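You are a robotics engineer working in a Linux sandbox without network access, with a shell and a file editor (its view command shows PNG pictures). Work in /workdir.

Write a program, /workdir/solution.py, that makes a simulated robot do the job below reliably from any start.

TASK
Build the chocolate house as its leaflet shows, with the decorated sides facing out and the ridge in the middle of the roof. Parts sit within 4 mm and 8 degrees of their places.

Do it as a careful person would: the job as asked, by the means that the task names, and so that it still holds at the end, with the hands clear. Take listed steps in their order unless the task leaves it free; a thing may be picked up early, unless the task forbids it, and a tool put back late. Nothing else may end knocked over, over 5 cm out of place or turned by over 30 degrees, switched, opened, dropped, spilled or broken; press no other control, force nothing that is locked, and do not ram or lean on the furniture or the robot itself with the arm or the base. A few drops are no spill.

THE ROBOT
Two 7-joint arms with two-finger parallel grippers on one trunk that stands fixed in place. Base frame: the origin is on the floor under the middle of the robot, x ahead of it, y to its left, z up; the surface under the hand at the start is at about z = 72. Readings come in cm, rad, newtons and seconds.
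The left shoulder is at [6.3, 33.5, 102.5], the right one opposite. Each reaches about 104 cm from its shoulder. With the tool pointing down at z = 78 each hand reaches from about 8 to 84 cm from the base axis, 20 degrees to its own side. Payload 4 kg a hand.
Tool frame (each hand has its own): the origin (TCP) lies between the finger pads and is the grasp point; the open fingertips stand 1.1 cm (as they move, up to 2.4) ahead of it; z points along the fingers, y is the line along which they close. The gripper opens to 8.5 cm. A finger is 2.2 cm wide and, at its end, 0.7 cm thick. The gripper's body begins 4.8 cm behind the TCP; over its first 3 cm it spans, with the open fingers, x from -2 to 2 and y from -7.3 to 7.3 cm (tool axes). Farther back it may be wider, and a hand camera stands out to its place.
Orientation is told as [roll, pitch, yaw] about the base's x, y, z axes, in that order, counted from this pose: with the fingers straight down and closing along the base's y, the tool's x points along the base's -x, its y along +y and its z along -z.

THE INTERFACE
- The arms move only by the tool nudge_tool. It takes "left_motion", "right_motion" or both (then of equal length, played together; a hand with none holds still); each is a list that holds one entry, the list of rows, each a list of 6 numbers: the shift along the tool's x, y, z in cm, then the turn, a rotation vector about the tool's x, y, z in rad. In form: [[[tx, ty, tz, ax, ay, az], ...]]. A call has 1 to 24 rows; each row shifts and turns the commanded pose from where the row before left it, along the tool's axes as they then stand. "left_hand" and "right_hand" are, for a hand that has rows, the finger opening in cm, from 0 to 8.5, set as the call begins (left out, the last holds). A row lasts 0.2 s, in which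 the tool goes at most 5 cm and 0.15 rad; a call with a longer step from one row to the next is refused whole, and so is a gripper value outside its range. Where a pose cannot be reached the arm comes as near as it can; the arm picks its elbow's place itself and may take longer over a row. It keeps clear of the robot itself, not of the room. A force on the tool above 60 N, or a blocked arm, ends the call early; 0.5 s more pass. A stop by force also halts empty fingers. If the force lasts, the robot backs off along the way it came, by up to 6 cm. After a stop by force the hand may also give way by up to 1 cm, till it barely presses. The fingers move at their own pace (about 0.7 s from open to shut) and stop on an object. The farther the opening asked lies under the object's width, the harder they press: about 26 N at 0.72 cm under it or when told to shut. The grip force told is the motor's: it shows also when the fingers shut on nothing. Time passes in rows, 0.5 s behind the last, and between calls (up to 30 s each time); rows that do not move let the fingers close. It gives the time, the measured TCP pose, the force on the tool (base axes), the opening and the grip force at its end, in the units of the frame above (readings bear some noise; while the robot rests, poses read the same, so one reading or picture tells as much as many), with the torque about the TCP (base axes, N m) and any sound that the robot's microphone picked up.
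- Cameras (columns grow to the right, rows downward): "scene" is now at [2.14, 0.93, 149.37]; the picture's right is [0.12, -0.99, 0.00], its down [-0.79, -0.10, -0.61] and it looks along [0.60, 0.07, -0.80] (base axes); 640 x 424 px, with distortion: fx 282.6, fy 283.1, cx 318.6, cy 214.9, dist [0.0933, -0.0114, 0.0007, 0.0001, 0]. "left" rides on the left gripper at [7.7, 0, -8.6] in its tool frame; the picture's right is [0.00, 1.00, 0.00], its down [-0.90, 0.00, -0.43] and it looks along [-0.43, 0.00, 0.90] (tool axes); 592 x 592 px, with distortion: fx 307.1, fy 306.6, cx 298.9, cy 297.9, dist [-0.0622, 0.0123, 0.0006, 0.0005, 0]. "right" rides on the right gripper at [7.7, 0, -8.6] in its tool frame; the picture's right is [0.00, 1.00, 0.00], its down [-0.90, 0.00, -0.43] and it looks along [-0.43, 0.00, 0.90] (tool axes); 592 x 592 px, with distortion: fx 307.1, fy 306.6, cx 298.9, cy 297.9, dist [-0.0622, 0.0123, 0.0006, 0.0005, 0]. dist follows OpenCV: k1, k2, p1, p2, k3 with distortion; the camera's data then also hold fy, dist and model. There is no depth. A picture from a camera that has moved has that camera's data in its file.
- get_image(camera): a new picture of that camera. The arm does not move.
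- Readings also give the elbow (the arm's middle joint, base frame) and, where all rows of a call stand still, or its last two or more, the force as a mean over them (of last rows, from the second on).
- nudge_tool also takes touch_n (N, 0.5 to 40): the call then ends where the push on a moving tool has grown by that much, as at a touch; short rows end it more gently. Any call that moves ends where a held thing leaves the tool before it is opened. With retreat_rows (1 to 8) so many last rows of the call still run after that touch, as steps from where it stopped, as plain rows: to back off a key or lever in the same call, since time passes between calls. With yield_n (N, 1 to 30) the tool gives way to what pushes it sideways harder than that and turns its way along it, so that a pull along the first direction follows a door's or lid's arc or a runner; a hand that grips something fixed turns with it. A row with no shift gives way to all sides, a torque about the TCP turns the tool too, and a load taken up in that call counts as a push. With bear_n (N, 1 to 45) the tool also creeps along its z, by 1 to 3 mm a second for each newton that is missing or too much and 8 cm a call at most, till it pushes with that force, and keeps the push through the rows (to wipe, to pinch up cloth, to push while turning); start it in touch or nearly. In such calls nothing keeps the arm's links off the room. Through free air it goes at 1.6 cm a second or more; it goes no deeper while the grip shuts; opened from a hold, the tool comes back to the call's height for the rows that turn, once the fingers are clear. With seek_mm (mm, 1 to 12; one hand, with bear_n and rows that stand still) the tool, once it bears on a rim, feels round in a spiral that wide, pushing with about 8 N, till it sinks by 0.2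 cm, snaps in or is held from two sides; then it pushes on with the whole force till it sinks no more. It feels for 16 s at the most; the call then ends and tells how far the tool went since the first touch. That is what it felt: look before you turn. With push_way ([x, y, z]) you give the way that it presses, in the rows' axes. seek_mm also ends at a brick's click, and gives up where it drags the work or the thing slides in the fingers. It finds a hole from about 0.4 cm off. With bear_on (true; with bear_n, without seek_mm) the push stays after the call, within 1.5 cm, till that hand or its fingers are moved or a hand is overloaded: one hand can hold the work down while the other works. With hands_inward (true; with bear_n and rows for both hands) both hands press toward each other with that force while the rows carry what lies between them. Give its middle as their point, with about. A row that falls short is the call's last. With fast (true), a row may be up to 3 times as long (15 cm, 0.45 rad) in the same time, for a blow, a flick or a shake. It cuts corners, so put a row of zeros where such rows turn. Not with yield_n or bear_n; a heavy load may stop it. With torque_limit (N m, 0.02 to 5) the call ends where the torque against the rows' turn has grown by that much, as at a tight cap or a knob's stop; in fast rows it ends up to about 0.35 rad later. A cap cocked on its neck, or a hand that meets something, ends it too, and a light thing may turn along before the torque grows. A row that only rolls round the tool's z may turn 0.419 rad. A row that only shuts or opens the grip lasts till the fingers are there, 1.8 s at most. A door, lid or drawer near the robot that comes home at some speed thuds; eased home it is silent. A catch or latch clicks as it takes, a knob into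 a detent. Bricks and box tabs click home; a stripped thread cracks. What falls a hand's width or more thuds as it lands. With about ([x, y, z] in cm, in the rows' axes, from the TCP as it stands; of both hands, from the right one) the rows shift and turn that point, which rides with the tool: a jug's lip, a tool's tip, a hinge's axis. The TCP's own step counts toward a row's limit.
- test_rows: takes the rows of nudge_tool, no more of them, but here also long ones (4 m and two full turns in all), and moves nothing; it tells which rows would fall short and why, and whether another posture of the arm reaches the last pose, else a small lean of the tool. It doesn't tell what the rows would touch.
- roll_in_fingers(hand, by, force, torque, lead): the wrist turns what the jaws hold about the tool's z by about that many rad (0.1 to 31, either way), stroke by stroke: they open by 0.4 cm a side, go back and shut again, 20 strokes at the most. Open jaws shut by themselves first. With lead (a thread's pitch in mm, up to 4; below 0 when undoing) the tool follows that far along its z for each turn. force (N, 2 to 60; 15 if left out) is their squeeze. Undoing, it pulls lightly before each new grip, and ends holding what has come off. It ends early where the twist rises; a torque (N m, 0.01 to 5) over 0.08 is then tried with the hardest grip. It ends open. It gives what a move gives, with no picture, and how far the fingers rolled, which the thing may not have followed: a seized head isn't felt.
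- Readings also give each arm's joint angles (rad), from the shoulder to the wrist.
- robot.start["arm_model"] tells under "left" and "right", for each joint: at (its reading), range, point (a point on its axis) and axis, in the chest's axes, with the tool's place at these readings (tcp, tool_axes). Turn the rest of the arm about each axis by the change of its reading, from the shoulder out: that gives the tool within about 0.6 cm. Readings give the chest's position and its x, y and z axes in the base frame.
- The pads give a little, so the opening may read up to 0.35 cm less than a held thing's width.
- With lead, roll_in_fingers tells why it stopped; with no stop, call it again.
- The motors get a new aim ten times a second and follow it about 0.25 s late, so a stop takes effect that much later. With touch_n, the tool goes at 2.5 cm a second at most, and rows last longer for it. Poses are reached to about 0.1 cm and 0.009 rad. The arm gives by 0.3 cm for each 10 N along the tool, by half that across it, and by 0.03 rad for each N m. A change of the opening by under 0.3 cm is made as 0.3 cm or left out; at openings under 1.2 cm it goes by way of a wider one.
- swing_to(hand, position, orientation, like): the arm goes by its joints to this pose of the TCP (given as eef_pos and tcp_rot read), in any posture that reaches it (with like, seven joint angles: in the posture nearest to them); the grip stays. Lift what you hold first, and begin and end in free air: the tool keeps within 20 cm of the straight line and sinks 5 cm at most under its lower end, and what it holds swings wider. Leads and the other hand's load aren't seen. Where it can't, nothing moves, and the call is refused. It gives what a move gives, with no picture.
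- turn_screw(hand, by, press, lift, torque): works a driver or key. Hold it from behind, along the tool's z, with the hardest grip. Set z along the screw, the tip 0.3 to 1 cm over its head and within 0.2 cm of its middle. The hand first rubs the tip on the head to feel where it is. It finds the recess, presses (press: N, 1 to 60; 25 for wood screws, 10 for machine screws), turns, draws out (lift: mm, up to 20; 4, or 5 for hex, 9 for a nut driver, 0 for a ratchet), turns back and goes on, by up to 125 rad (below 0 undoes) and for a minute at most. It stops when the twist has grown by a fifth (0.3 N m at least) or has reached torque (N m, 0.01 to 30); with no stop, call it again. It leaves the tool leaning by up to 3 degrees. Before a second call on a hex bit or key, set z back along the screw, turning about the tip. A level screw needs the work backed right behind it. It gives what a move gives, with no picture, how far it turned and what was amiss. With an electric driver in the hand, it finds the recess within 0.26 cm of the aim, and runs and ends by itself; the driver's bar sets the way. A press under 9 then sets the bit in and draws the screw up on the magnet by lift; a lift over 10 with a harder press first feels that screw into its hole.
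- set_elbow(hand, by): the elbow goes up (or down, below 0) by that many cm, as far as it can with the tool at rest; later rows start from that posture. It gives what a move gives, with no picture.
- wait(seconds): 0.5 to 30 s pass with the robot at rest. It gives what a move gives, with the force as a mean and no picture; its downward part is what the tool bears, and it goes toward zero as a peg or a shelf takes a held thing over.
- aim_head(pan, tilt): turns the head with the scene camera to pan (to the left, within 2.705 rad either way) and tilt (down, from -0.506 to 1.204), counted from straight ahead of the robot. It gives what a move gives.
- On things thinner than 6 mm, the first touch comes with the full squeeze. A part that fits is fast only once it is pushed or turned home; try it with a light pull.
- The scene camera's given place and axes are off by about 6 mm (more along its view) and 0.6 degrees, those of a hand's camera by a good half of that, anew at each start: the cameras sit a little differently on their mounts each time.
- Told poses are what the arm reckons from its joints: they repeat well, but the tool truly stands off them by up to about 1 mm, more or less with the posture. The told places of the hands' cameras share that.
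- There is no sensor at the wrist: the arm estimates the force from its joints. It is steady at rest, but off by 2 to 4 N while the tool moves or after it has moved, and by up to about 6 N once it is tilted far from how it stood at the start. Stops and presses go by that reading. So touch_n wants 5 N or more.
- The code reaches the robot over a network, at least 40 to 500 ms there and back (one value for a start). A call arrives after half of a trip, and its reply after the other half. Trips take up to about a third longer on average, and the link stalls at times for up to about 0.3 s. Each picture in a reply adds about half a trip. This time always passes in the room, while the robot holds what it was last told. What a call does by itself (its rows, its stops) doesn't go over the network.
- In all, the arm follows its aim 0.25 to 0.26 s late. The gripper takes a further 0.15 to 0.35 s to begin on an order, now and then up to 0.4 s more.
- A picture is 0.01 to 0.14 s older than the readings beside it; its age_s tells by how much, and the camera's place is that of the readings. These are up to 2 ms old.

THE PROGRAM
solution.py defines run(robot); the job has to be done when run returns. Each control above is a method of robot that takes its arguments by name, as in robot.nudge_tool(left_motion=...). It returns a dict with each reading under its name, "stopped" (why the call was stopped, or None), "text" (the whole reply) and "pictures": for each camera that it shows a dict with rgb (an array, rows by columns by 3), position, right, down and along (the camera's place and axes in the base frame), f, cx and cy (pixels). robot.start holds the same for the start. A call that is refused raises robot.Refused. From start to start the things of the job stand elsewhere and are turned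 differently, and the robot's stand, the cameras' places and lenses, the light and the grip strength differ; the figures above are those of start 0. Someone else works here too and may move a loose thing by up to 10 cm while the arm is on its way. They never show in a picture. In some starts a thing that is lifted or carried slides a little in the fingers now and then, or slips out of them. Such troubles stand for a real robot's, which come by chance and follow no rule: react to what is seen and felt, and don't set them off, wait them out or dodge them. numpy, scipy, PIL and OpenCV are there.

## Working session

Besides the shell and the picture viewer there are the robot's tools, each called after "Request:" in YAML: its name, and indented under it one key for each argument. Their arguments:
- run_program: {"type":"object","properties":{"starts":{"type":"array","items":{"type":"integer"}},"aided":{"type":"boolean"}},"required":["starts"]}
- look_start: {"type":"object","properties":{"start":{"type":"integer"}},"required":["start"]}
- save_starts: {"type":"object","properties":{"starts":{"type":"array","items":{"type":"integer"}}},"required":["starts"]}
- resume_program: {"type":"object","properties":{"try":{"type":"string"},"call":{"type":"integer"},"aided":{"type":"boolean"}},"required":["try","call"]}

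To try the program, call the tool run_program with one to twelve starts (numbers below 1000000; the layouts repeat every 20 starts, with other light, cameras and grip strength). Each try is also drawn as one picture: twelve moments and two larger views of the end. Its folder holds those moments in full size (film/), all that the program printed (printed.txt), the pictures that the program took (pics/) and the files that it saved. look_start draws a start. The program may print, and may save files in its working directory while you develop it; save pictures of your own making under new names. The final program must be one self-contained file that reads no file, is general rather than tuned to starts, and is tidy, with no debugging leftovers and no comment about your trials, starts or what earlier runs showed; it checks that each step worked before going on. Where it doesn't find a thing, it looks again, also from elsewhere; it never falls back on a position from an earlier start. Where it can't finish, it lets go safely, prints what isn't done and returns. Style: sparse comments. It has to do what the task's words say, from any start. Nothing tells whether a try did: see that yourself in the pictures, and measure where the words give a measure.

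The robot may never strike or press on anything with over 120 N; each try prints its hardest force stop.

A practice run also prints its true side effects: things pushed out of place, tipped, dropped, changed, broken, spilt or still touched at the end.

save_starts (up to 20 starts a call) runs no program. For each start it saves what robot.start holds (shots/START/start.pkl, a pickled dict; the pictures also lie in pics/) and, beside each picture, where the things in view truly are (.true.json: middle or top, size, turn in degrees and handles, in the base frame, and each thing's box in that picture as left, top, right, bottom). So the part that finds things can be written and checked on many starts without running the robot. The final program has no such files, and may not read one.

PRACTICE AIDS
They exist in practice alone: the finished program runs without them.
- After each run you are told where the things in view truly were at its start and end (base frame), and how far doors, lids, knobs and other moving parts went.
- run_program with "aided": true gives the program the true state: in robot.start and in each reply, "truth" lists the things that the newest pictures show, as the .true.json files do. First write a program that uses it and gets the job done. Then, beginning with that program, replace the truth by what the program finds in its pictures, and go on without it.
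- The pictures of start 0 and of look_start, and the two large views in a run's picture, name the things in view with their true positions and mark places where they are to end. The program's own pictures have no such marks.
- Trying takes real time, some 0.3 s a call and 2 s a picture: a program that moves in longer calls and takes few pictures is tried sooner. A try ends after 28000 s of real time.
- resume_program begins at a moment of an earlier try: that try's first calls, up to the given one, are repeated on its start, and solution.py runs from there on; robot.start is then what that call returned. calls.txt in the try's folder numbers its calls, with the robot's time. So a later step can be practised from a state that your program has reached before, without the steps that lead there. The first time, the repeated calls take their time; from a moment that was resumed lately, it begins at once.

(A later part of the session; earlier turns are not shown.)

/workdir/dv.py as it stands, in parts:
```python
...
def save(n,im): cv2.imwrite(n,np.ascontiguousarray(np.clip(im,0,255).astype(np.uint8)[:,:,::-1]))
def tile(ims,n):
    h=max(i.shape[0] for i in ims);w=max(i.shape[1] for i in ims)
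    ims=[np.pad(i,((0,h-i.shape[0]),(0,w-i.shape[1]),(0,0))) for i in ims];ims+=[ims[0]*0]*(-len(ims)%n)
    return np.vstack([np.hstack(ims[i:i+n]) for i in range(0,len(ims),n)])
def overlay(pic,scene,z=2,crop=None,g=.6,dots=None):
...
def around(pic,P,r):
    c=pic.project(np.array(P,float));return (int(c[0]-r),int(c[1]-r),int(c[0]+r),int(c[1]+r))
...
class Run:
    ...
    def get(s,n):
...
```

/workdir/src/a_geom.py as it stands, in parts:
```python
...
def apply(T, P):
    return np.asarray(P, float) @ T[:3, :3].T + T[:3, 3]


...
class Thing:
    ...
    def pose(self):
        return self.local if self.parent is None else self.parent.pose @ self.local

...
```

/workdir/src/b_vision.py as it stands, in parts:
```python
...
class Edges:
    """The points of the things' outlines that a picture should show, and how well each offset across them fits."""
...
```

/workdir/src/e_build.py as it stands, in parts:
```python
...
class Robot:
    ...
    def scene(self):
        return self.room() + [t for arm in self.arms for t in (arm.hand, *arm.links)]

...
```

View /workdir/v/a.png

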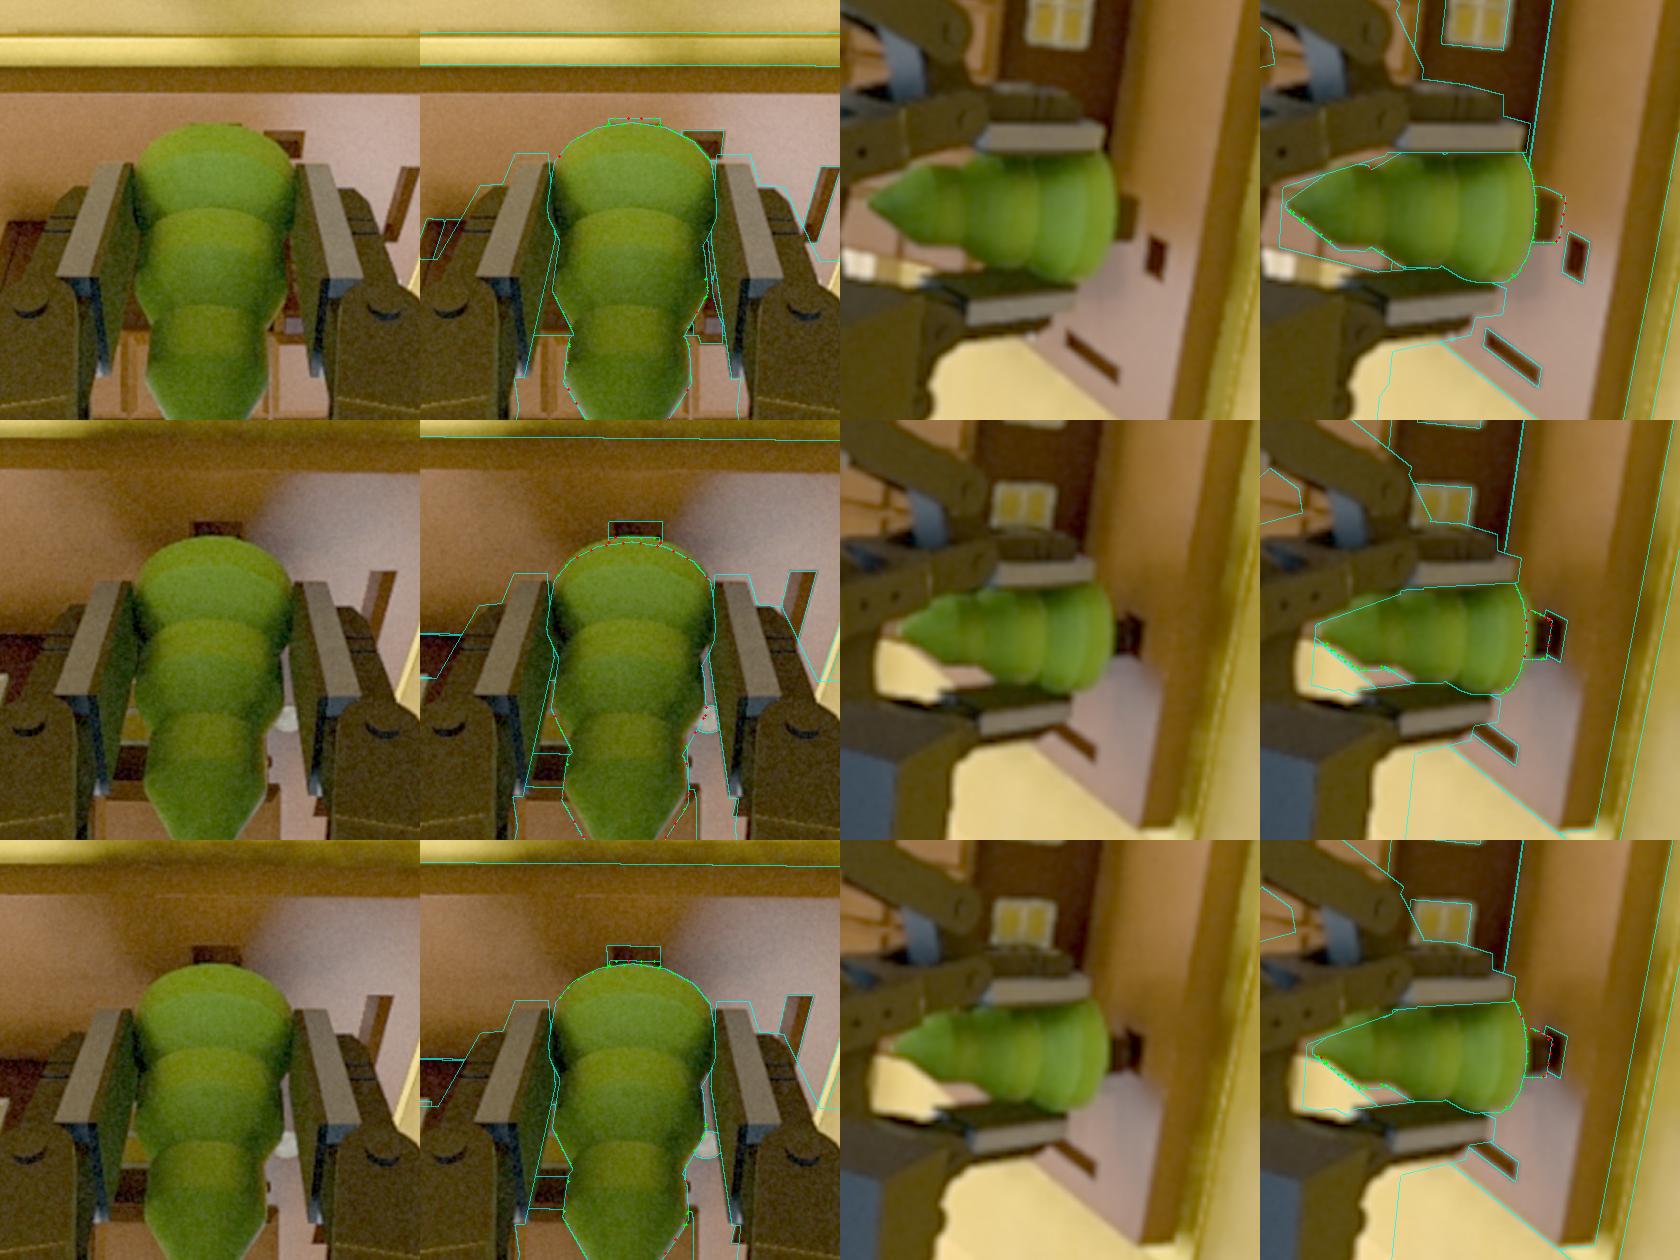

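```bash
cd /workdir && for s in 3 1; do grep -E "TAKE|HOLD|DONE|MOUNT|LOCATE|FOUND|stopped|swing|TROUBLE|REFUSED" runs/007_start$s/log.txt | head -$((s==3?80:50)) | sed -E 's/grip .*//; s/ q \[.*\] w/ w/' | cut -c1-170; echo; done
```

```text
[8 24s] LOCATE#2 1.7s base 0.98 [48.85 -4.62 72.88] [ 1. -0.  0.] TRUE off [-0.05  0.28  0.08] yaw -90.0/-90 tilt 0/0
[8 24s] FOUND base [48.85 -4.62 72.88] [ 1. -0.  0.] [-0. -0.  1.] TRUE off [-0.05  0.28  0.08] yaw -90.0/-90 tilt 0/0
[10 27s] LOCATE#9 2.0s roof holder 0.88 [44.06 17.54 72.8 ] [ 0.99 -0.16  0.  ] 
[10 27s] FOUND roof holder [44.06 17.54 72.8 ] [ 0.99 -0.16  0.  ] [-0. -0.  1.] 
[12 31s] LOCATE#15 1.7s wall holder 0.91 [ 51.29 -33.67  72.8 ] [ 0.98 -0.21  0.  ] TRUE off [-0.41  0.63  0.  ] yaw -102.0/-102 tilt 0/0
[12 31s] FOUND wall holder [ 51.29 -33.67  72.8 ] [ 0.98 -0.21  0.  ] [-0.  0.  1.] TRUE off [-0.41  0.63  0.  ] yaw -102.0/-102 tilt 0/0
[14 34s] LOCATE#18 1.9s leaflet 0.71 [72.94 19.22 85.25] [-1.   -0.04 -0.  ] 
[14 34s] FOUND leaflet [72.94 19.22 85.25] [-1.   -0.04 -0.  ] [-0. -0.  1.] 
[16 38s] LOCATE#25 3.6s ridge 0.92 [32.83 -7.15 74.2 ] [-0.47  0.88  0.  ] TRUE off [0.03 0.45 0.  ] yaw -151.0/28 tilt 0/0
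[16 38s] FOUND ridge [32.83 -7.15 74.2 ] [-0.47  0.88  0.  ] [ 0. -0.  1.] TRUE off [0.03 0.45 0.  ] yaw -151.0/28 tilt 0/0
[18 47s] LOCATE#32 1.6s base 0.69 [49.2  -4.87 72.88] [1.   0.01 0.  ] TRUE off [0.3  0.03 0.08] yaw -90.0/-90 tilt 0/0
[22 60s]     swing l  [43.52  0.04 91.32]  w 8.51 F [-0.3, 0.4, 0.8] 
[25 66s] MOUNT left [-0.05  0.35 -0.44] [ 0. -0.  0.]
[27 74s]     swing r  [42.97 -8.77 91.3 ]  w 8.51 F [2.1, 0.0, -0.3] 
[28 74s] LOCATE#47 1.3s base 0.88 [48.68 -5.02 72.88] [ 1.    0.01 -0.  ] TRUE off [-0.22 -0.12  0.08] yaw -90.0/-89 tilt 0/0
[32 86s]     swing r  [42.99 -8.74 91.39]  w 8.51 F [1.9, 0.1, 2.5] 
[35 93s] MOUNT right [-0.01 -0.04  0.3 ] [0.2 0.3 0.1]
[37 94s] TAKE#62 wall right cost 0.3 lean 0  at [ 40.81 -31.69  73.6 ] 
[49 122s]  HOLD#74  [ 0.   -0.02 -0.12] [-0.  -0.2  0.2] TRUE off [0.04 0.02 0.13] yaw 0.0/0 tilt 0/0
[52 126s]  HOLD#79  [ 0.02  0.01 -0.01] [-0.   0.1 -0.1] TRUE off [0.09 0.01 0.16] yaw 0.0/0 tilt 0/0
[58 135s] DONE wall TRUE off [ 0.06 -0.01  0.22] yaw 1.0/1 tilt 0/0
[58 135s] TAKE#93 wall right cost 0.4 lean 0  at [ 48.27 -33.56  73.62] 
[72 164s]  HOLD#105  [-0.04 -0.01 -0.  ] [-0.2 -0.2 -0.1] TRUE off [-0.03 -0.02  0.02] yaw -179.0/-179 tilt 1/0
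[75 168s]  HOLD#116  [-0.03 -0.    0.  ] [-0.  -0.2  0.3] TRUE off [-0.08  0.    0.07] yaw -180.0/-180 tilt 0/0
[81 177s] DONE wall TRUE off [-0.11 -0.01  0.2 ] yaw -179.0/-179 tilt 0/0
[81 177s] TAKE#130 gable right cost 0.2 lean 0  at [ 55.13 -34.89  73.65] 
[95 210s]  HOLD#142  [0.03 0.   0.  ] [ 0.5  0.5 -0.1] TRUE off [ 0.06 -0.01 -0.  ] yaw 90.0/91 tilt 0/1
[98 214s]  HOLD#147  [-0.   -0.01 -0.04] [-0.1 -0.1  0.2] TRUE off [-0.01  0.05  0.05] yaw 90.0/90 tilt 1/0
[104 224s] DONE gable TRUE off [-0.02  0.04  0.1 ] yaw 91.0/91 tilt 0/0
[104 224s] TAKE#161 gable right cost 0.2 lean 0  at [ 61.99 -36.42  73.61] 
[111 252s]     swing l  [36.98 14.98 91.29]  w 8.51 F [2.0, -0.2, -2.1] 
[123 273s]  HOLD#173  [-0.01  0.03  0.04] [ 0.  -0.4 -0.2] TRUE off [-0.01 -0.06  0.  ] yaw -89.0/-89 tilt 1/1
[126 278s]  HOLD#178  [-0.04 -0.05 -0.  ] [-0.1 -0.  -0.1] TRUE off [ 0.02 -0.14  0.02] yaw -90.0/-90 tilt 0/0
[132 288s] DONE gable TRUE off [-0.04 -0.03  0.11] yaw -90.0/-89 tilt 0/0
[132 288s] TAKE#192 door left cost 3.1 lean 0  at [41.27 12.76 73.6 ] 
[148 328s]  HOLD#204  [-0.   -0.01 -0.01] [ 0. -0. -0.] TRUE off [-0.08 -0.07 -0.02] yaw -89.0/-89 tilt 1/0
[151 333s]  HOLD#215  [0. 0. 0.] [-0.  0.  0.] TRUE off [-0.08  0.05 -0.11] yaw -89.0/-89 tilt 1/0
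[157 342s] DONE door TRUE off [-0.05  0.08  0.17] yaw -90.0/-90 tilt 0/0
[157 342s] TAKE#229 roof slab left cost 1.3 lean 0  at [48.27 16.78 73.61] 
[171 373s]  HOLD#241  [ 0.05 -0.04 -0.03] [-0.3 -0.2  0.4] TRUE off [-0.02  0.04  0.03] yaw 0.0/-0 tilt 35/35
[174 378s]  HOLD#252  [ 0.01  0.04 -0.09] [0.4 0.1 0. ] TRUE off [-0.01  0.1   0.  ] yaw 1.0/0 tilt 35/35
[180 387s] DONE roof slab TRUE off [-0.07  0.08  0.07] yaw 0.0/0 tilt 45/45
[180 387s] TAKE#260 roof slab left cost 1.5 lean 0  at [54.75 15.87 73.59] 
[194 417s]  HOLD#272  [ 0.02  0.08 -0.05] [-0.3 -0.2 -0.1] TRUE off [-0.    0.06  0.06] yaw -180.0/-180 tilt 18/19
[197 422s]  HOLD#283  [ 0.01 -0.02  0.  ] [-0.4  0.1  0. ] TRUE off [0.02 0.08 0.03] yaw -179.0/-179 tilt 18/19
[203 431s] DONE roof slab TRUE off [0.02 0.06 0.11] yaw -180.0/-180 tilt 45/45
[203 431s] TAKE#297 ridge right cost 0.9 lean 0  at [32.38 -7.5  72.  ] 
[220 474s]  HOLD#309  [-0.01 -0.01 -0.09] [ 0.1  0.2 -0. ] TRUE off [-0.05 -0.01  0.  ] yaw 90.0/-89 tilt 0/0
[223 478s]  HOLD#314  [0.12 0.04 0.01] [ 0.2 -0.7 -0.4] TRUE off [0.01 0.   0.03] yaw 91.0/-89 tilt 1/1
[229 486s] DONE ridge TRUE off [0.01 0.   0.01] yaw 90.0/-89 tilt 0/0
[229 486s] TAKE#322 tree left cost 1.4 lean 0  at [32.18 21.8  73.65] 
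[244 521s]  HOLD#334  [ 0.02  0.02 -0.01] [ 0.1 -0.5 -0. ] TRUE off [-0.    0.01  0.11] yaw 1.0/1 tilt 0/0
[247 526s]  HOLD#339  [ 0.03  0.02 -0.01] [ 0.2  0.3 -0.1] TRUE off [0.02 0.05 0.05] yaw 0.0/0 tilt 1/0
[253 536s] DONE tree TRUE off [ 0.01 -0.07  0.16] yaw 0.0/0 tilt 0/0
[253 536s] TAKE#353 tree left cost 1.6 lean 0  at [34.67 13.56 73.65] 
[269 576s]  HOLD#365  [-0.01 -0.09 -0.08] [-2.9  0.2  0.1] TRUE off [-0.04 -0.03  0.05] yaw 91.0/90 tilt 3/3
[272 582s]  HOLD#372  [-0.02  0.04  0.05] [-0.   0.1 -0. ] TRUE off [ 0.02 -0.03  0.07] yaw 91.0/91 tilt 1/0
[278 591s] DONE tree TRUE off [0.03 0.02 0.1 ] yaw 90.0/90 tilt 0/0
[278 591s] TAKE#386 fence left cost 1.1 lean 0  at [42.96 20.84 73.63] 
[292 631s]  HOLD#398  [-0.03  0.04  0.03] [ 0.1 -1.4 -0. ] TRUE off [0.07 0.01 0.03] yaw 90.0/90 tilt 0/2
[295 636s]  HOLD#403  [-0.   -0.03  0.01] [ 0.  -0.4  0. ] TRUE off [ 0.12 -0.02 -0.05] yaw 90.0/90 tilt 2/0
[301 646s] DONE fence TRUE off [ 0.1  -0.07  0.04] yaw 90.0/90 tilt 0/0
[301 646s] TAKE#411 fence left cost 1.4 lean 0  at [37.81 21.6  73.6 ] 
[315 682s]  HOLD#423  [-0.07  0.03  0.01] [-0.  -1.3  0. ] TRUE off [ 0.06 -0.02  0.04] yaw 90.0/90 tilt 0/1
[318 688s]  HOLD#428  [ 0.04 -0.02  0.02] [ 0.  -0.3  0.1] TRUE off [ 0.13 -0.01  0.  ] yaw 91.0/91 tilt 1/1
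[324 697s] DONE fence TRUE off [ 0.04 -0.02  0.01] yaw 90.0/90 tilt 0/1
[332 731s]     swing r  [47.74 -4.82 98.59]  w 8.51 F [2.3, -0.2, 3.9] 
[336 746s]     swing r  [56.07 -7.55 97.4 ]  w 8.51 F [1.2, -0.5, 0.7] 

[8 23s] LOCATE#2 1.6s base 0.98 [49.57  2.42 72.88] [ 0.99 -0.11 -0.  ] TRUE off [-0.13 -0.88  0.08] yaw -96.0/-96 tilt 0/0
[8 23s] FOUND base [49.57  2.42 72.88] [ 0.99 -0.11 -0.  ] [ 0. -0.  1.] TRUE off [-0.13 -0.88  0.08] yaw -96.0/-96 tilt 0/0
[10 26s] LOCATE#9 1.9s roof holder 0.93 [44.79 28.17 72.8 ] [ 0.97 -0.26 -0.  ] TRUE off [ 0.09 -0.93  0.  ] yaw -104.0/-105 tilt 0/0
[10 26s] FOUND roof holder [44.79 28.17 72.8 ] [ 0.97 -0.26 -0.  ] [ 0. -0.  1.] TRUE off [ 0.09 -0.93  0.  ] yaw -104.0/-105 tilt 0/0
[12 29s] LOCATE#14 1.6s wall holder 0.96 [ 48.35 -20.85  72.8 ] [ 1.   -0.02  0.  ] 
[12 29s] FOUND wall holder [ 48.35 -20.85  72.8 ] [ 1.   -0.02  0.  ] [-0. -0.  1.] 
[14 32s] LOCATE#17 1.7s leaflet 0.71 [78.24 21.94 85.25] [-0.99  0.16 -0.  ] 
[14 32s] FOUND leaflet [78.24 21.94 85.25] [-0.99  0.16 -0.  ] [0. 0. 1.] 
[16 35s] LOCATE#24 3.9s ridge 0.97 [32.43  3.58 74.2 ] [ 0.05 -1.   -0.  ] TRUE off [-0.07 -0.62 -0.  ] yaw 4.0/-177 tilt 0/0
[16 35s] FOUND ridge [32.43  3.58 74.2 ] [ 0.05 -1.   -0.  ] [ 0. -0.  1.] TRUE off [-0.07 -0.62 -0.  ] yaw 4.0/-177 tilt 0/0
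[18 42s] LOCATE#32 1.6s base 0.80 [49.76  3.87 72.88] [ 0.99 -0.1  -0.  ] TRUE off [0.06 0.57 0.08] yaw -96.0/-96 tilt 0/0
[20 50s]     swing l  [43.8   6.47 91.32]  w 8.51 F [1.5, 0.5, -0.9] 
[25 59s] MOUNT left [0.37 0.29 0.52] [ 0.3  0.2 -0.2]
[27 64s] LOCATE#47 1.2s base 0.88 [50.18  3.28 72.88] [ 1.  -0.1 -0. ] TRUE off [ 0.48 -0.02  0.08] yaw -96.0/-96 tilt 0/0
[33 79s] MOUNT right [-0.27  0.01 -0.22] [ 0.1 -0.1  0. ]
[35 80s] TAKE#61 wall right cost 0.6 lean 0  at [ 37.87 -19.95  73.6 ] 
[47 104s]  HOLD#73  [-0.04 -0.03 -0.08] [-0.1 -0.2  0.1] TRUE off [ 0.08 -0.    0.11] yaw -6.0/-6 tilt 0/0
[50 107s]  HOLD#84  [ 0.04  0.02 -0.01] [-0.   0.  -0.2] TRUE off [ 0.1  -0.05  0.13] yaw -5.0/-5 tilt 0/0
[56 115s] DONE wall TRUE off [ 0.07 -0.07  0.16] yaw -6.0/-6 tilt 0/0
[56 115s] TAKE#98 wall right cost 0.7 lean 0  at [ 45.37 -20.22  73.63] 
[70 139s]  HOLD#110  [ 0.04 -0.01  0.  ] [-0.2  0.1  0.2] TRUE off [-0.05 -0.02  0.03] yaw 174.0/174 tilt 0/0
[73 142s]  HOLD#121  [-0.01 -0.    0.  ] [-0.2 -0.2 -0.1] TRUE off [-0.01  0.05  0.12] yaw 174.0/174 tilt 0/0
[79 150s] DONE wall TRUE off [-0.01  0.06  0.21] yaw 174.0/174 tilt 0/0
[79 150s] TAKE#135 gable right cost 0.5 lean 0  at [ 59.38 -20.32  73.69] 
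[82 159s]     swing r  [ 59.33 -20.39  94.78]  w 2.0 F [-0.8, -0.8, -1.1] 
[96 190s]  HOLD#147  [ 0.04 -0.01  0.11] [-0.6 -0.5 -0.3] TRUE off [ 0.05 -0.08 -0.07] yaw 84.0/84 tilt 0/1
[99 194s]  HOLD#152  [ 0.03  0.01 -0.1 ] [0.1 0.  0.2] TRUE off [ 0.1  -0.1  -0.04] yaw 85.0/85 tilt 1/0
[105 202s] DONE gable TRUE off [0.1  0.03 0.11] yaw 85.0/84 tilt 0/0
[105 202s] TAKE#166 gable right cost 0.5 lean 0  at [ 52.34 -20.12  73.61] 
[108 209s]     swing r  [ 52.3  -20.12  94.66]  w 2.0 F [0.8, -0.9, -1.1] 
[122 236s]  HOLD#178  [-0.07  0.02  0.02] [ 0.2 -0.6  0.2] TRUE off [ 0.01 -0.2   0.02] yaw -95.0/-96 tilt 0/1
[125 240s]  HOLD#183  [-0.02 -0.01  0.04] [-0.2 -0.4  0.1] TRUE off [-0.02 -0.18 -0.01] yaw -96.0/-96 tilt 1/1
[127 244s]     nudge r 7 [47.05  3.61 83.61] d [-0.01  0.01 -1.29] err [-0.01  0.02  0.69] 0.3 w 0.59 F [-1.1, -0.9, 1.2] stopped in row 6 (right hand): the force on the 
[130 245s]  HOLD#194  [ 0.    0.01 -0.02] [-0.2  0.1 -0. ] TRUE off [-0.03 -0.12  0.02] yaw -95.0/-95 tilt 1/0
[132 249s]     nudge r 7 [47.14  3.6  83.65] d [ 0.   -0.01 -1.28] err [0.06 0.   0.75] 0.5 w 0.59 F [-1.4, -0.3, 1.6] stopped in row 6 (right hand): the force on the too
[135 250s]  HOLD#199  [ 0.01 -0.01  0.07] [ 0.  -0.  -0.1] TRUE off [-0.03 -0.21 -0.01] yaw -96.0/-96 tilt 1/0
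[137 253s]     nudge r 7 [47.23  3.59 83.62] d [ 0.02  0.02 -1.26] err [0.04 0.02 0.68] 0.3 w 0.59 F [-1.3, -0.5, 1.4] stopped in row 6 (right hand): the force on the too
[140 254s]  HOLD#204  [ 0.03 -0.02  0.03] [-0.1  0.6  0. ] TRUE off [ 0.03 -0.08 -0.06] yaw -95.0/-95 tilt 1/1
[142 258s]     nudge r 7 [47.    3.57 83.65] d [-0.01 -0.05 -1.31] err [0.03 0.01 0.66] 0.2 w 0.59 F [-2.2, -1.0, -0.8] stopped in row 6 (right hand): the force on the to
[145 259s]  HOLD#215  [-0.02  0.   -0.01] [ 0.3 -0.   0.1] TRUE off [ 0.05 -0.19 -0.07] yaw -96.0/-96 tilt 1/0
[151 267s] DONE gable TRUE off [0.03 0.03 0.07] yaw -95.0/-96 tilt 0/0
[151 267s] TAKE#223 door left cost 3.3 lean 0  at [41.84 24.64 73.6 ] 
[165 296s]  HOLD#235  [ 0.05 -0.   -0.01] [ 0.  -0.  -0.1] TRUE off [ 0.07 -0.03  0.1 ] yaw -96.0/-96 tilt 0/0
[168 300s]  HOLD#246  [-0.01 -0.   -0.02] [0. 0. 0.] TRUE off [ 0.08 -0.1   0.19] yaw -96.0/-96 tilt 0/0
[174 308s] DONE door TRUE off [ 0.08 -0.01  0.15] yaw -96.0/-96 tilt 0/0
[174 308s] TAKE#260 roof slab left cost 1.0 lean 0  at [49.14 27.97 73.64] 
[188 335s]  HOLD#272 SLID [ 0.06 -0.02  0.38] [ 0.9 -1.3  0.2] TRUE off [ 0.09 -0.08 -0.02] yaw -6.0/-7 tilt 35/34
[191 339s]  HOLD#279  [-0.1   0.01  0.03] [ 0.4  0.  -0.1] TRUE off [ 0.05 -0.05 -0.07] yaw -5.0/-6 tilt 36/35
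[197 346s] DONE roof slab TRUE off [0.16 0.06 0.03] yaw -5.0/-6 tilt 45/45
[197 346s] TAKE#287 roof slab left cost 1.1 lean 0  at [55.4  26.4  73.62] 
```

```bash
cd /workdir && grep -E "fit#" runs/007_start3/log.txt | grep -v "pads" | cut -c1-200 | sed -n 1,140p | awk '{printf "%s\n", $0}' | sed -E 's/ +/ /g' | awk 'NR>20 && NR%2==0'
```

```text
[18 47s] fit#35 [6] 0.39 base 375/965 | base [-0.04 -0.16 0. ] [ 0. -0. -0.1]
[18 47s] fit#37 [6] 0.38 base 373/965 | base [-0.05 -0.19 0. ] [ 0. -0. 0.5]
[20 53s] fit#41 [7] 0.99 base 699/699 | base [ 0.15 -0.08 -0.5 ] [-0.1 -0. -0.1]
[28 74s] fit#48 [9] 0.88 base 795/891 | base [-0.03 -0.01 0. ] [0. 0. 0.2]
[28 74s] fit#50 [9] 0.88 base 795/891 | base [ 0.05 -0.03 0. ] [-0. -0. 2.]
[28 74s] fit#52 [9] 0.92 base 832/894 | base [ 0.02 -0.08 0.23] [-0.2 -0.2 -0.1]
[33 86s] fit#58 [11] 0.96 base 929/964 | base [-0.02 0.2 0.33] [ 0.3 0.5 -0.2]
[40 105s] fit#66 [13] 0.92 older 151/151 wall 40/40 wall 157/168 gable 164/193 gable 82/86 | holder [0.25 0.66 0.06] [0. 0.3 0.3]
[49 122s] fit#73 [15, 16] 0.95 base 1491/1556 | base [0.03 0.06 0.08] [-0.2 0. -0. ]; slack [ 0.04 0.05 -0.05] [-0.1 0.1 -0.2]
[58 135s] fit#89 [19, 20] 0.94 base 1360/1440 wall 116/125 | base [0.01 0.01 0.07] [-0.2 0. 0. ]; slack [ 0.04 0.05 -0.04] [-0.1 0.1 -0.2]
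[58 135s] fit#91 [19, 20] 0.89 wall 119/125 | wall [-0.01 -0.02 -0.03] [-0.1 -0.5 0.4]
[65 150s] fit#99 [22] 0.80 older 184/196 wall 61/68 gable 59/105 gable 9/13 | holder [-0.02 0.03 0.06] [-0.1 0.4 -0. ]
[75 168s] fit#115 [25, 26] 0.95 base 927/931 wall 53/91 | base [ 0.02 -0.03 0.07] [0.2 0. 0. ]; slack [-0.19 0.01 -0.09] [-0.1 0.2 0.1]
[81 177s] fit#127 [27, 28] 0.89 wall 177/192 | wall [-0.05 0.02 -0.13] [0.2 0.4 0.2]
[85 190s] fit#134 [29] 0.96 older 328/330 gable 96/96 gable 174/191 | holder [ 0.07 -0.02 0.01] [-0.1 0.2 0. ]
[95 210s] fit#141 [31, 32] 0.94 base 1423/1474 wall 210/252 wall 210/234 | base [-0.01 -0. 0.02] [-0.1 -0. -0.2]; slack [-0.06 0.06 -0.04] [ 0. 0. -0.]
[104 224s] fit#157 [35, 36] 0.93 base 1383/1441 wall 123/155 wall 188/211 gable 104/124 | base [-0.01 -0.01 0.03] [-0.3 -0.1 0. ]; slack [-0.09 0.08 -0.08] [-0. 0.2 -0.1]
[104 224s] fit#159 [35, 36] 0.82 gable 109/125 | gable [-0.01 0. -0.02] [-0.3 -0.1 0.4]
[116 261s] fit#167 [38] 0.95 older 199/202 gable 48/50 | holder [0.03 0.05 0.06] [-0.1 0.1 -0. ]
[126 278s] fit#177 [41, 42] 0.87 base 1010/1098 wall 47/47 wall 195/250 gable 86/133 | base [ 0.04 -0.02 0.04] [-0.1 0.1 0.1]; slack [-0.1 -0.19 -0.09] [-0.3 -0. -0. ]
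[132 288s] fit#189 [43, 44] 0.81 gable 181/216 | gable [ 0. 0.03 -0.1 ] [ 0.2 0.2 -0.1]
[139 314s] fit#196 [45] 0.83 older 281/316 slab 36/39 slab 46/63 door 9/9 fence 33/38 fence 30/58 tree 54/5 | holder [-0.27 0.47 -0.02] [-0. -0. -0.]
[148 328s] fit#203 [47, 48] 0.86 base 1139/1231 wall 137/177 wall 29/69 gable 42/90 gable 120/139 | base [ 0.02 -0.05 0.01] [ 0.1 -0. -0.2]; slack [-0.02 -0.07 -0.12] [-0.3 0.1 0.2]
[157 342s] fit#225 [51, 52] 0.84 base 1009/1076 door 15/22 wall 141/179 wall 36/72 gable 42/120 gable 96/124 | base [-0.04 -0.01 0.01] [-0.2 0. -0. ]; slack [-0.01 -0.08 -0.09] [-0.3 0. 0.4]
[157 342s] fit#227 [51, 52] 0.40 door 12/22 | door [ 0. -0.02 -0.01] [ 0.3 0. -0.1]
[164 360s] fit#235 [54] 0.83 older 184/203 slab 65/73 slab 26/27 fence 13/32 fence 42/50 tree 14/21 tree 15 | holder [-0.06 -0. -0. ] [-0. -0.2 0. ]
[174 378s] fit#251 [57, 58] 0.82 base 749/803 door 10/10 wall 131/160 wall 10/32 gable 53/106 gable 16/59 | base [ 0.01 -0.03 -0.03] [-0.6 -0.2 0.1]; slack [-0.01 0. -0.03] [-0.1 0.1 0.2]
[180 387s] fit#257 [59, 60] 0.85 slab 103/113 | f slab [-0.05 0.24 -0.03] [ 2.1 -0.1 -0.7]
[185 402s] fit#264 [61] 0.83 older 354/378 slab 74/80 fence 44/75 fence 51/79 tree 59/68 tree 43/63 | holder [ 0.03 -0.02 0.03] [-0.2 -0.1 -0. ]
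[194 417s] fit#271 [63, 64] 0.83 base 908/1024 slab 98/164 door 9/11 wall 69/92 wall 39/40 gable 28/49 gable 58/ | base [ 0.05 0.08 -0.04] [ 0.1 0.1 -0.1]; slack [ 0.04 -0.16 -0.04] [-0.3 0. 0.
[203 431s] fit#293 [67, 68] 0.84 base 844/917 slab 101/143 slab 75/121 door 10/12 wall 65/92 gable 17/21 gable | base [-0. -0.01 -0.01] [ 0. -0.1 0. ]; slack [-0.08 -0.19 -0.11] [-0.2 0.2 0.
[203 431s] fit#295 [67, 68] 0.79 slab 100/119 | f slab [0. 0.13 0.01] [ 1.2 0.3 -0. ]
[213 460s] fit#303 [70] 0.95 ridge 173/174 | spot [ 0.04 -0.04 -0.03] [0.2 0.1 0. ]
[223 478s] fit#313 [73, 74] 0.88 base 740/777 slab 6/34 slab 56/95 wall 114/127 gable 24/30 gable 17/22 | base [0.01 0.02 0.02] [ 0.1 -0.3 0. ]; slack [ 0.15 0.12 -0.07] [ 0.1 -0.1 -0.1]
[229 486s] fit#319 [75, 76] 0.90 ridge 336/364 | ridge [ 0. -0.05 0.01] [-0.2 -0. -0.2]
[234 502s] fit#326 [77] 0.86 older 153/161 fence 50/50 fence 48/74 tree 65/73 tree 57/68 | holder [0.07 0.04 0.06] [ 0.1 0. -0.1]
[244 521s] fit#333 [79, 80] 0.84 base 774/815 slab 40/67 slab 30/38 door 38/54 wall 22/74 wall 33/51 gable 24/3 | base [0.03 0.08 0.02] [ 0. 0.1 -0.2]; slack [-0.11 -0.02 -0.11] [-0.2 0.1 0.3]
[253 536s] fit#349 [83, 84] 0.83 base 809/859 slab 37/67 slab 43/53 door 48/63 tree 137/164 wall 24/74 wall 30/ | base [ 0. -0.03 0.01] [ 0.1 0. -0.1]; slack [-0.1 -0.05 -0.14] [-0.3 0.1 0.
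[253 536s] fit#351 [83, 84] 0.91 tree 158/166 | tree [ 0.03 -0.03 -0.06] [-0.4 0.1 -0.2]
[261 560s] fit#359 [86] 0.86 older 172/192 fence 13/15 tree 62/72 | holder [ 0.01 -0.01 0.04] [-0. -0.1 0. ]
[272 582s] fit#371 [89, 90] 0.84 base 379/416 slab 52/71 wall 71/83 gable 19/27 gable 1/1 ridge 72/103 | base [ 0.01 -0.01 -0.02] [ 0.3 -0.3 0.1]; slack [-0.02 -0.03 -0.05] [-0.1 0. -0. ]
[278 591s] fit#383 [91, 92] 0.89 tree 152/162 | tree [ 0.02 -0.01 -0.02] [-0.1 -0.4 0.8]
[283 613s] fit#390 [93] 0.85 older 526/564 fence 44/80 fence 53/82 | holder [-0. 0.03 0. ] [-0.1 -0.2 0. ]
[292 631s] fit#397 [95, 96] 0.84 base 601/626 slab 34/67 slab 28/38 door 53/83 tree 75/84 tree 43/52 wall 51/89 | base [-0.05 0.08 -0.06] [-0. -0.2 -0.3]; slack [ 0.07 -0.06 -0. ] [-0.2 -0.1 0.
[301 646s] fit#407 [99, 100] 0.82 base 713/800 slab 29/61 slab 15/21 door 53/73 fence 105/140 tree 109/119 tree | base [ 0.01 0. -0.05] [-0. -0.2 0.1]; slack [0.08 0.01 0.03] [-0.1 -0.1 0.1]
[301 646s] fit#409 [99, 100] 0.91 fence 136/142 | fence [ 0.06 -0.01 -0. ] [-1.1 -0.2 -0.1]
[308 668s] fit#417 [102] 0.88 older 323/357 fence 64/76 | holder [ 0.02 -0. 0.06] [ 0.1 -0.1 0. ]
[318 688s] fit#427 [105, 106] 0.79 base 547/594 slab 28/58 slab 2/10 fence 41/57 tree 90/106 tree 12/18 wall 89/1 | base [-0.01 -0.02 0.01] [ 0.3 0.2 -0.1]; slack [ 0.05 -0.2 0.05] [-0.2 -0. -
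[324 697s] fit#433 [107, 108] 0.88 fence 119/128 | fence [ 0.02 -0.03 -0.02] [-0.9 0.1 0.2]
[337 746s] fit#439 [109, 110] 0.82 base 906/1009 slab 56/131 slab 58/121 door 8/17 fence 48/53 fence 66/71 tree 1 | base [ 0.05 -0.08 -0.03] [-0. -0.1 0.1]; slack [-0.01 -0.19 -0.03] [-0.4 0. 
[337 746s] fit#441 [109, 110] 0.00 | wall [0. 0. 0.] [0. 0. 0.]
[337 746s] fit#443 [109, 110] 0.00 | wall [0. 0. 0.] [0. 0. 0.]
[337 746s] fit#445 [109, 110] 0.86 gable 127/140 | gable [-0.02 -0.04 -0.03] [0.2 0.1 0.3]
[337 746s] fit#447 [109, 110] 0.42 gable 24/49 | gable [-0. 0. -0.01] [-0.3 0.2 0. ]
[337 746s] fit#449 [109, 110] 0.52 door 12/15 | door [-0. -0.01 -0. ] [ 0.3 -0.1 0. ]
[337 746s] fit#451 [109, 110] 0.61 slab 86/132 | f slab [-0.07 0.07 0.05] [0.9 0.7 0.5]
[337 746s] fit#453 [109, 110] 0.59 slab 77/122 | f slab [0. 0.05 0.07] [ 1.1 -0. -0.1]
[337 746s] fit#455 [109, 110] 0.92 ridge 320/339 | ridge [ 0.01 -0.08 0.08] [-0.1 -0. -0.1]
[337 746s] fit#457 [109, 110] 0.85 tree 123/137 | tree [-0. -0.01 -0.03] [-0. 0.4 -0. ]
[337 746s] fit#459 [109, 110] 0.80 tree 123/146 | tree [ 0.01 -0.01 -0.01] [ 0.6 -0.1 -0.1]
```

```bash
cd /workdir && sed -n '/TAKE#166/,/DONE gable/p' runs/007_start1/log.txt | grep -E "fit#|nudge r [17] |HOLD" | cut -c1-220 | sed -E 's/ q \[.*\] w/ w/' | head -40; cat > g11.py <<'E'
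from dv import *
import sys
r=Run(sys.argv[1])
ims=[]
for n in map(int,sys.argv[4:]):
    k=r.get(n);t=k['things'][0] if 'things' in k else k['arm'].held
    if 'scene' not in k: k['scene']=k['b'].scene();k['things']=[t]
    for p in k['pictures']:
        P=apply(t.pose,t.shape.centre*(1,1,.5))
        crop=around(p,P,float(sys.argv[2])*p.focal[0]/norm(P-p.pose[:3,3]))
        z=int(sys.argv[3])/(crop[2]-crop[0])
        ims.append(overlay(p,None,z,crop,.55));ims.append(overlay(p,k['scene'],z,crop,.55,Edges(p,k['things'],k['scene'])))
save('v/a.png',tile(ims,2 if int(sys.argv[3])>500 else 4))
E
python3 g11.py 007_start1 8 750 184
```

```text
[107 206s]     nudge r 7 [ 52.33 -20.06  94.79] d [ -4.08 -22.76   5.32] err [-0.01  0.02  0.07] 0.5 w 2.0 F [0.8, 0.1, -1.7] 
[112 222s]  fit#170 [37] 0.95 older 391/392 gable 80/96 | holder [0.05 0.03 0.02] [ 0.1  0.2 -0.1]
[115 228s]  fit#172 [38] 0.91 older 294/308 gable 40/50 | holder [ 0.01 -0.01  0.03] [ 0.1  0.1 -0. ]
[120 236s]     nudge r 7 [43.85  1.22 86.88] d [ 2.5   2.36 -0.07] err [-0.01  0.   -0.02] 0.4 w 0.59 F [-2.4, -0.7, -0.2] 
[122 236s]  fit#177 [39, 40] 0.93 base 1225/1285 wall 97/107 wall 148/163 gable 117/142 | base [ 0.01  0.04 -0.03] [ 0.1 -0.1 -0.1]; slack [-0.02  0.05 -0.24] [-0.1  0.1  0.2]
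[122 236s]  fit#179 [39, 40] 0.81 gable 76/86 | pads [-0.07  0.02  0.02] [ 0.2 -0.6  0.2]
[122 236s]  HOLD#178  [-0.07  0.02  0.02] [ 0.2 -0.6  0.2] TRUE off [ 0.01 -0.2   0.02] yaw -95.0/-96 tilt 0/1
[125 240s]  fit#182 [41, 42] 0.89 base 1068/1122 wall 41/50 wall 184/252 gable 95/123 | base [-0.01 -0.02  0.01] [-0.1 -0.   0.1]; slack [-0.1   0.16 -0.26] [-0.   0.3  0. ]
[125 240s]  fit#184 [41, 42] 0.79 gable 117/140 | pads [-0.02 -0.01  0.04] [-0.2 -0.4  0.1]
[125 240s]  fit#185 [41, 42] 0.76 gable 109/136 | pads [ 0.09 -0.01  0.09] [-0.  -0.4  0.1]
[125 240s]  fit#186 [41, 42] 0.78 gable 115/140 | pads [ 0.02 -0.01  0.01] [-0.2 -0.1  0. ]
[125 240s]  fit#187 [41, 42] 0.76 gable 109/136 | pads [ 0.1  -0.01  0.1 ] [-0.  -0.4  0.1]
[125 240s]  fit#188 [41, 42] 0.78 gable 115/140 | pads [ 0.02 -0.01  0.01] [-0.2 -0.1  0. ]
[125 240s]  fit#189 [41, 42] 0.75 gable 108/136 | pads [ 0.09 -0.01  0.1 ] [ 0.  -0.4  0.1]
[125 240s]  fit#190 [41, 42] 0.77 gable 115/141 | pads [ 0.02 -0.01  0.01] [-0.2 -0.1  0. ]
[125 240s]  HOLD#183  [-0.02 -0.01  0.04] [-0.2 -0.4  0.1] TRUE off [-0.02 -0.18 -0.01] yaw -96.0/-96 tilt 1/1
[126 242s]     nudge r 1 [47.07  3.58 84.21] d [ 0.01 -0.01  0.08] err [ 0.01 -0.01  0.04] 0.4 w 0.59 F [-1.6, -1.0, -1.2] 
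[127 244s]     nudge r 7 [47.05  3.61 83.61] d [-0.01  0.01 -1.29] err [-0.01  0.02  0.69] 0.3 w 0.59 F [-1.1, -0.9, 1.2] stopped in row 6 (right hand): the force on the tool
[130 245s]  fit#193 [43, 44] 0.89 base 1062/1131 wall 41/50 wall 179/240 gable 96/123 | base [-0.02  0.01  0.02] [-0.2  0.   0. ]; slack [-0.08  0.17 -0.25] [ 0.   0.3 -0. ]
[130 245s]  fit#195 [43, 44] 0.80 gable 117/138 | pads [ 0.    0.01 -0.02] [-0.2  0.1 -0. ]
[130 245s]  HOLD#194  [ 0.    0.01 -0.02] [-0.2  0.1 -0. ] TRUE off [-0.03 -0.12  0.02] yaw -95.0/-95 tilt 1/0
[131 247s]     nudge r 1 [47.08  3.61 84.18] d [ 0.03 -0.01 -0.05] err [-0.    0.01  0.03] 0.3 w 0.59 F [0.0, -0.3, -0.3] 
[132 249s]     nudge r 7 [47.14  3.6  83.65] d [ 0.   -0.01 -1.28] err [0.06 0.   0.75] 0.5 w 0.59 F [-1.4, -0.3, 1.6] stopped in row 6 (right hand): the force on the tool ch
[135 250s]  fit#198 [45, 46] 0.89 base 1082/1141 wall 39/52 wall 186/249 gable 97/127 | base [ 0.01 -0.01 -0.02] [-0.1  0.  -0. ]; slack [-0.08  0.12 -0.23] [-0.   0.3 -0. ]
[135 250s]  fit#200 [45, 46] 0.82 gable 123/142 | pads [ 0.01 -0.01  0.07] [ 0.  -0.  -0.1]
[135 250s]  HOLD#199  [ 0.01 -0.01  0.07] [ 0.  -0.  -0.1] TRUE off [-0.03 -0.21 -0.01] yaw -96.0/-96 tilt 1/0
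[136 252s]     nudge r 1 [47.17  3.55 84.2 ] d [ 0.09  0.01 -0.05] err [-0.02 -0.02  0.01] 0.2 w 0.59 F [-1.3, -0.6, -0.7] 
[137 253s]     nudge r 7 [47.23  3.59 83.62] d [ 0.02  0.02 -1.26] err [0.04 0.02 0.68] 0.3 w 0.59 F [-1.3, -0.5, 1.4] stopped in row 6 (right hand): the force on the tool ch
[140 254s]  fit#203 [47, 48] 0.89 base 1107/1160 wall 36/49 wall 178/250 gable 94/123 | base [ 0.01 -0.    0.01] [-0.1  0.   0. ]; slack [-0.08  0.16 -0.21] [ 0.   0.2 -0. ]
[140 254s]  fit#205 [47, 48] 0.77 gable 117/144 | pads [ 0.03 -0.02  0.03] [-0.1  0.6  0. ]
[140 254s]  fit#206 [47, 48] 0.75 gable 113/143 | pads [ 0.13 -0.03 -0.  ] [-0.   0.2  0. ]
[140 254s]  fit#207 [47, 48] 0.77 gable 116/143 | pads [ 0.02 -0.    0.01] [-0.2 -0.2  0. ]
[140 254s]  fit#208 [47, 48] 0.74 gable 110/141 | pads [ 0.13 -0.02  0.  ] [0.  0.1 0. ]
[140 254s]  fit#209 [47, 48] 0.77 gable 116/143 | pads [ 0.01 -0.01 -0.  ] [-0.2 -0.1  0. ]
[140 254s]  fit#210 [47, 48] 0.74 gable 111/143 | pads [ 0.13 -0.03 -0.01] [-0.1  0.2  0. ]
[140 254s]  fit#211 [47, 48] 0.77 gable 117/144 | pads [ 0.02 -0.    0.01] [-0.1 -0.2  0. ]
[140 254s]  HOLD#204  [ 0.03 -0.02  0.03] [-0.1  0.6  0. ] TRUE off [ 0.03 -0.08 -0.06] yaw -95.0/-95 tilt 1/1
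[141 256s]     nudge r 1 [46.98  3.61 84.3 ] d [-0.21 -0.03  0.02] err [0.01 0.05 0.06] 0.2 w 0.59 F [-1.7, -0.1, -1.7] 
[142 258s]     nudge r 7 [47.    3.57 83.65] d [-0.01 -0.05 -1.31] err [0.03 0.01 0.66] 0.2 w 0.59 F [-2.2, -1.0, -0.8] stopped in row 6 (right hand): the force on the tool c
[145 259s]  fit#214 [49, 50] 0.88 base 1075/1136 wall 42/53 wall 175/252 gable 96/126 | base [-0.01  0.   -0.01] [-0.1  0.   0. ]; slack [-0.07  0.14 -0.25] [0.  0.2 0. ]
```

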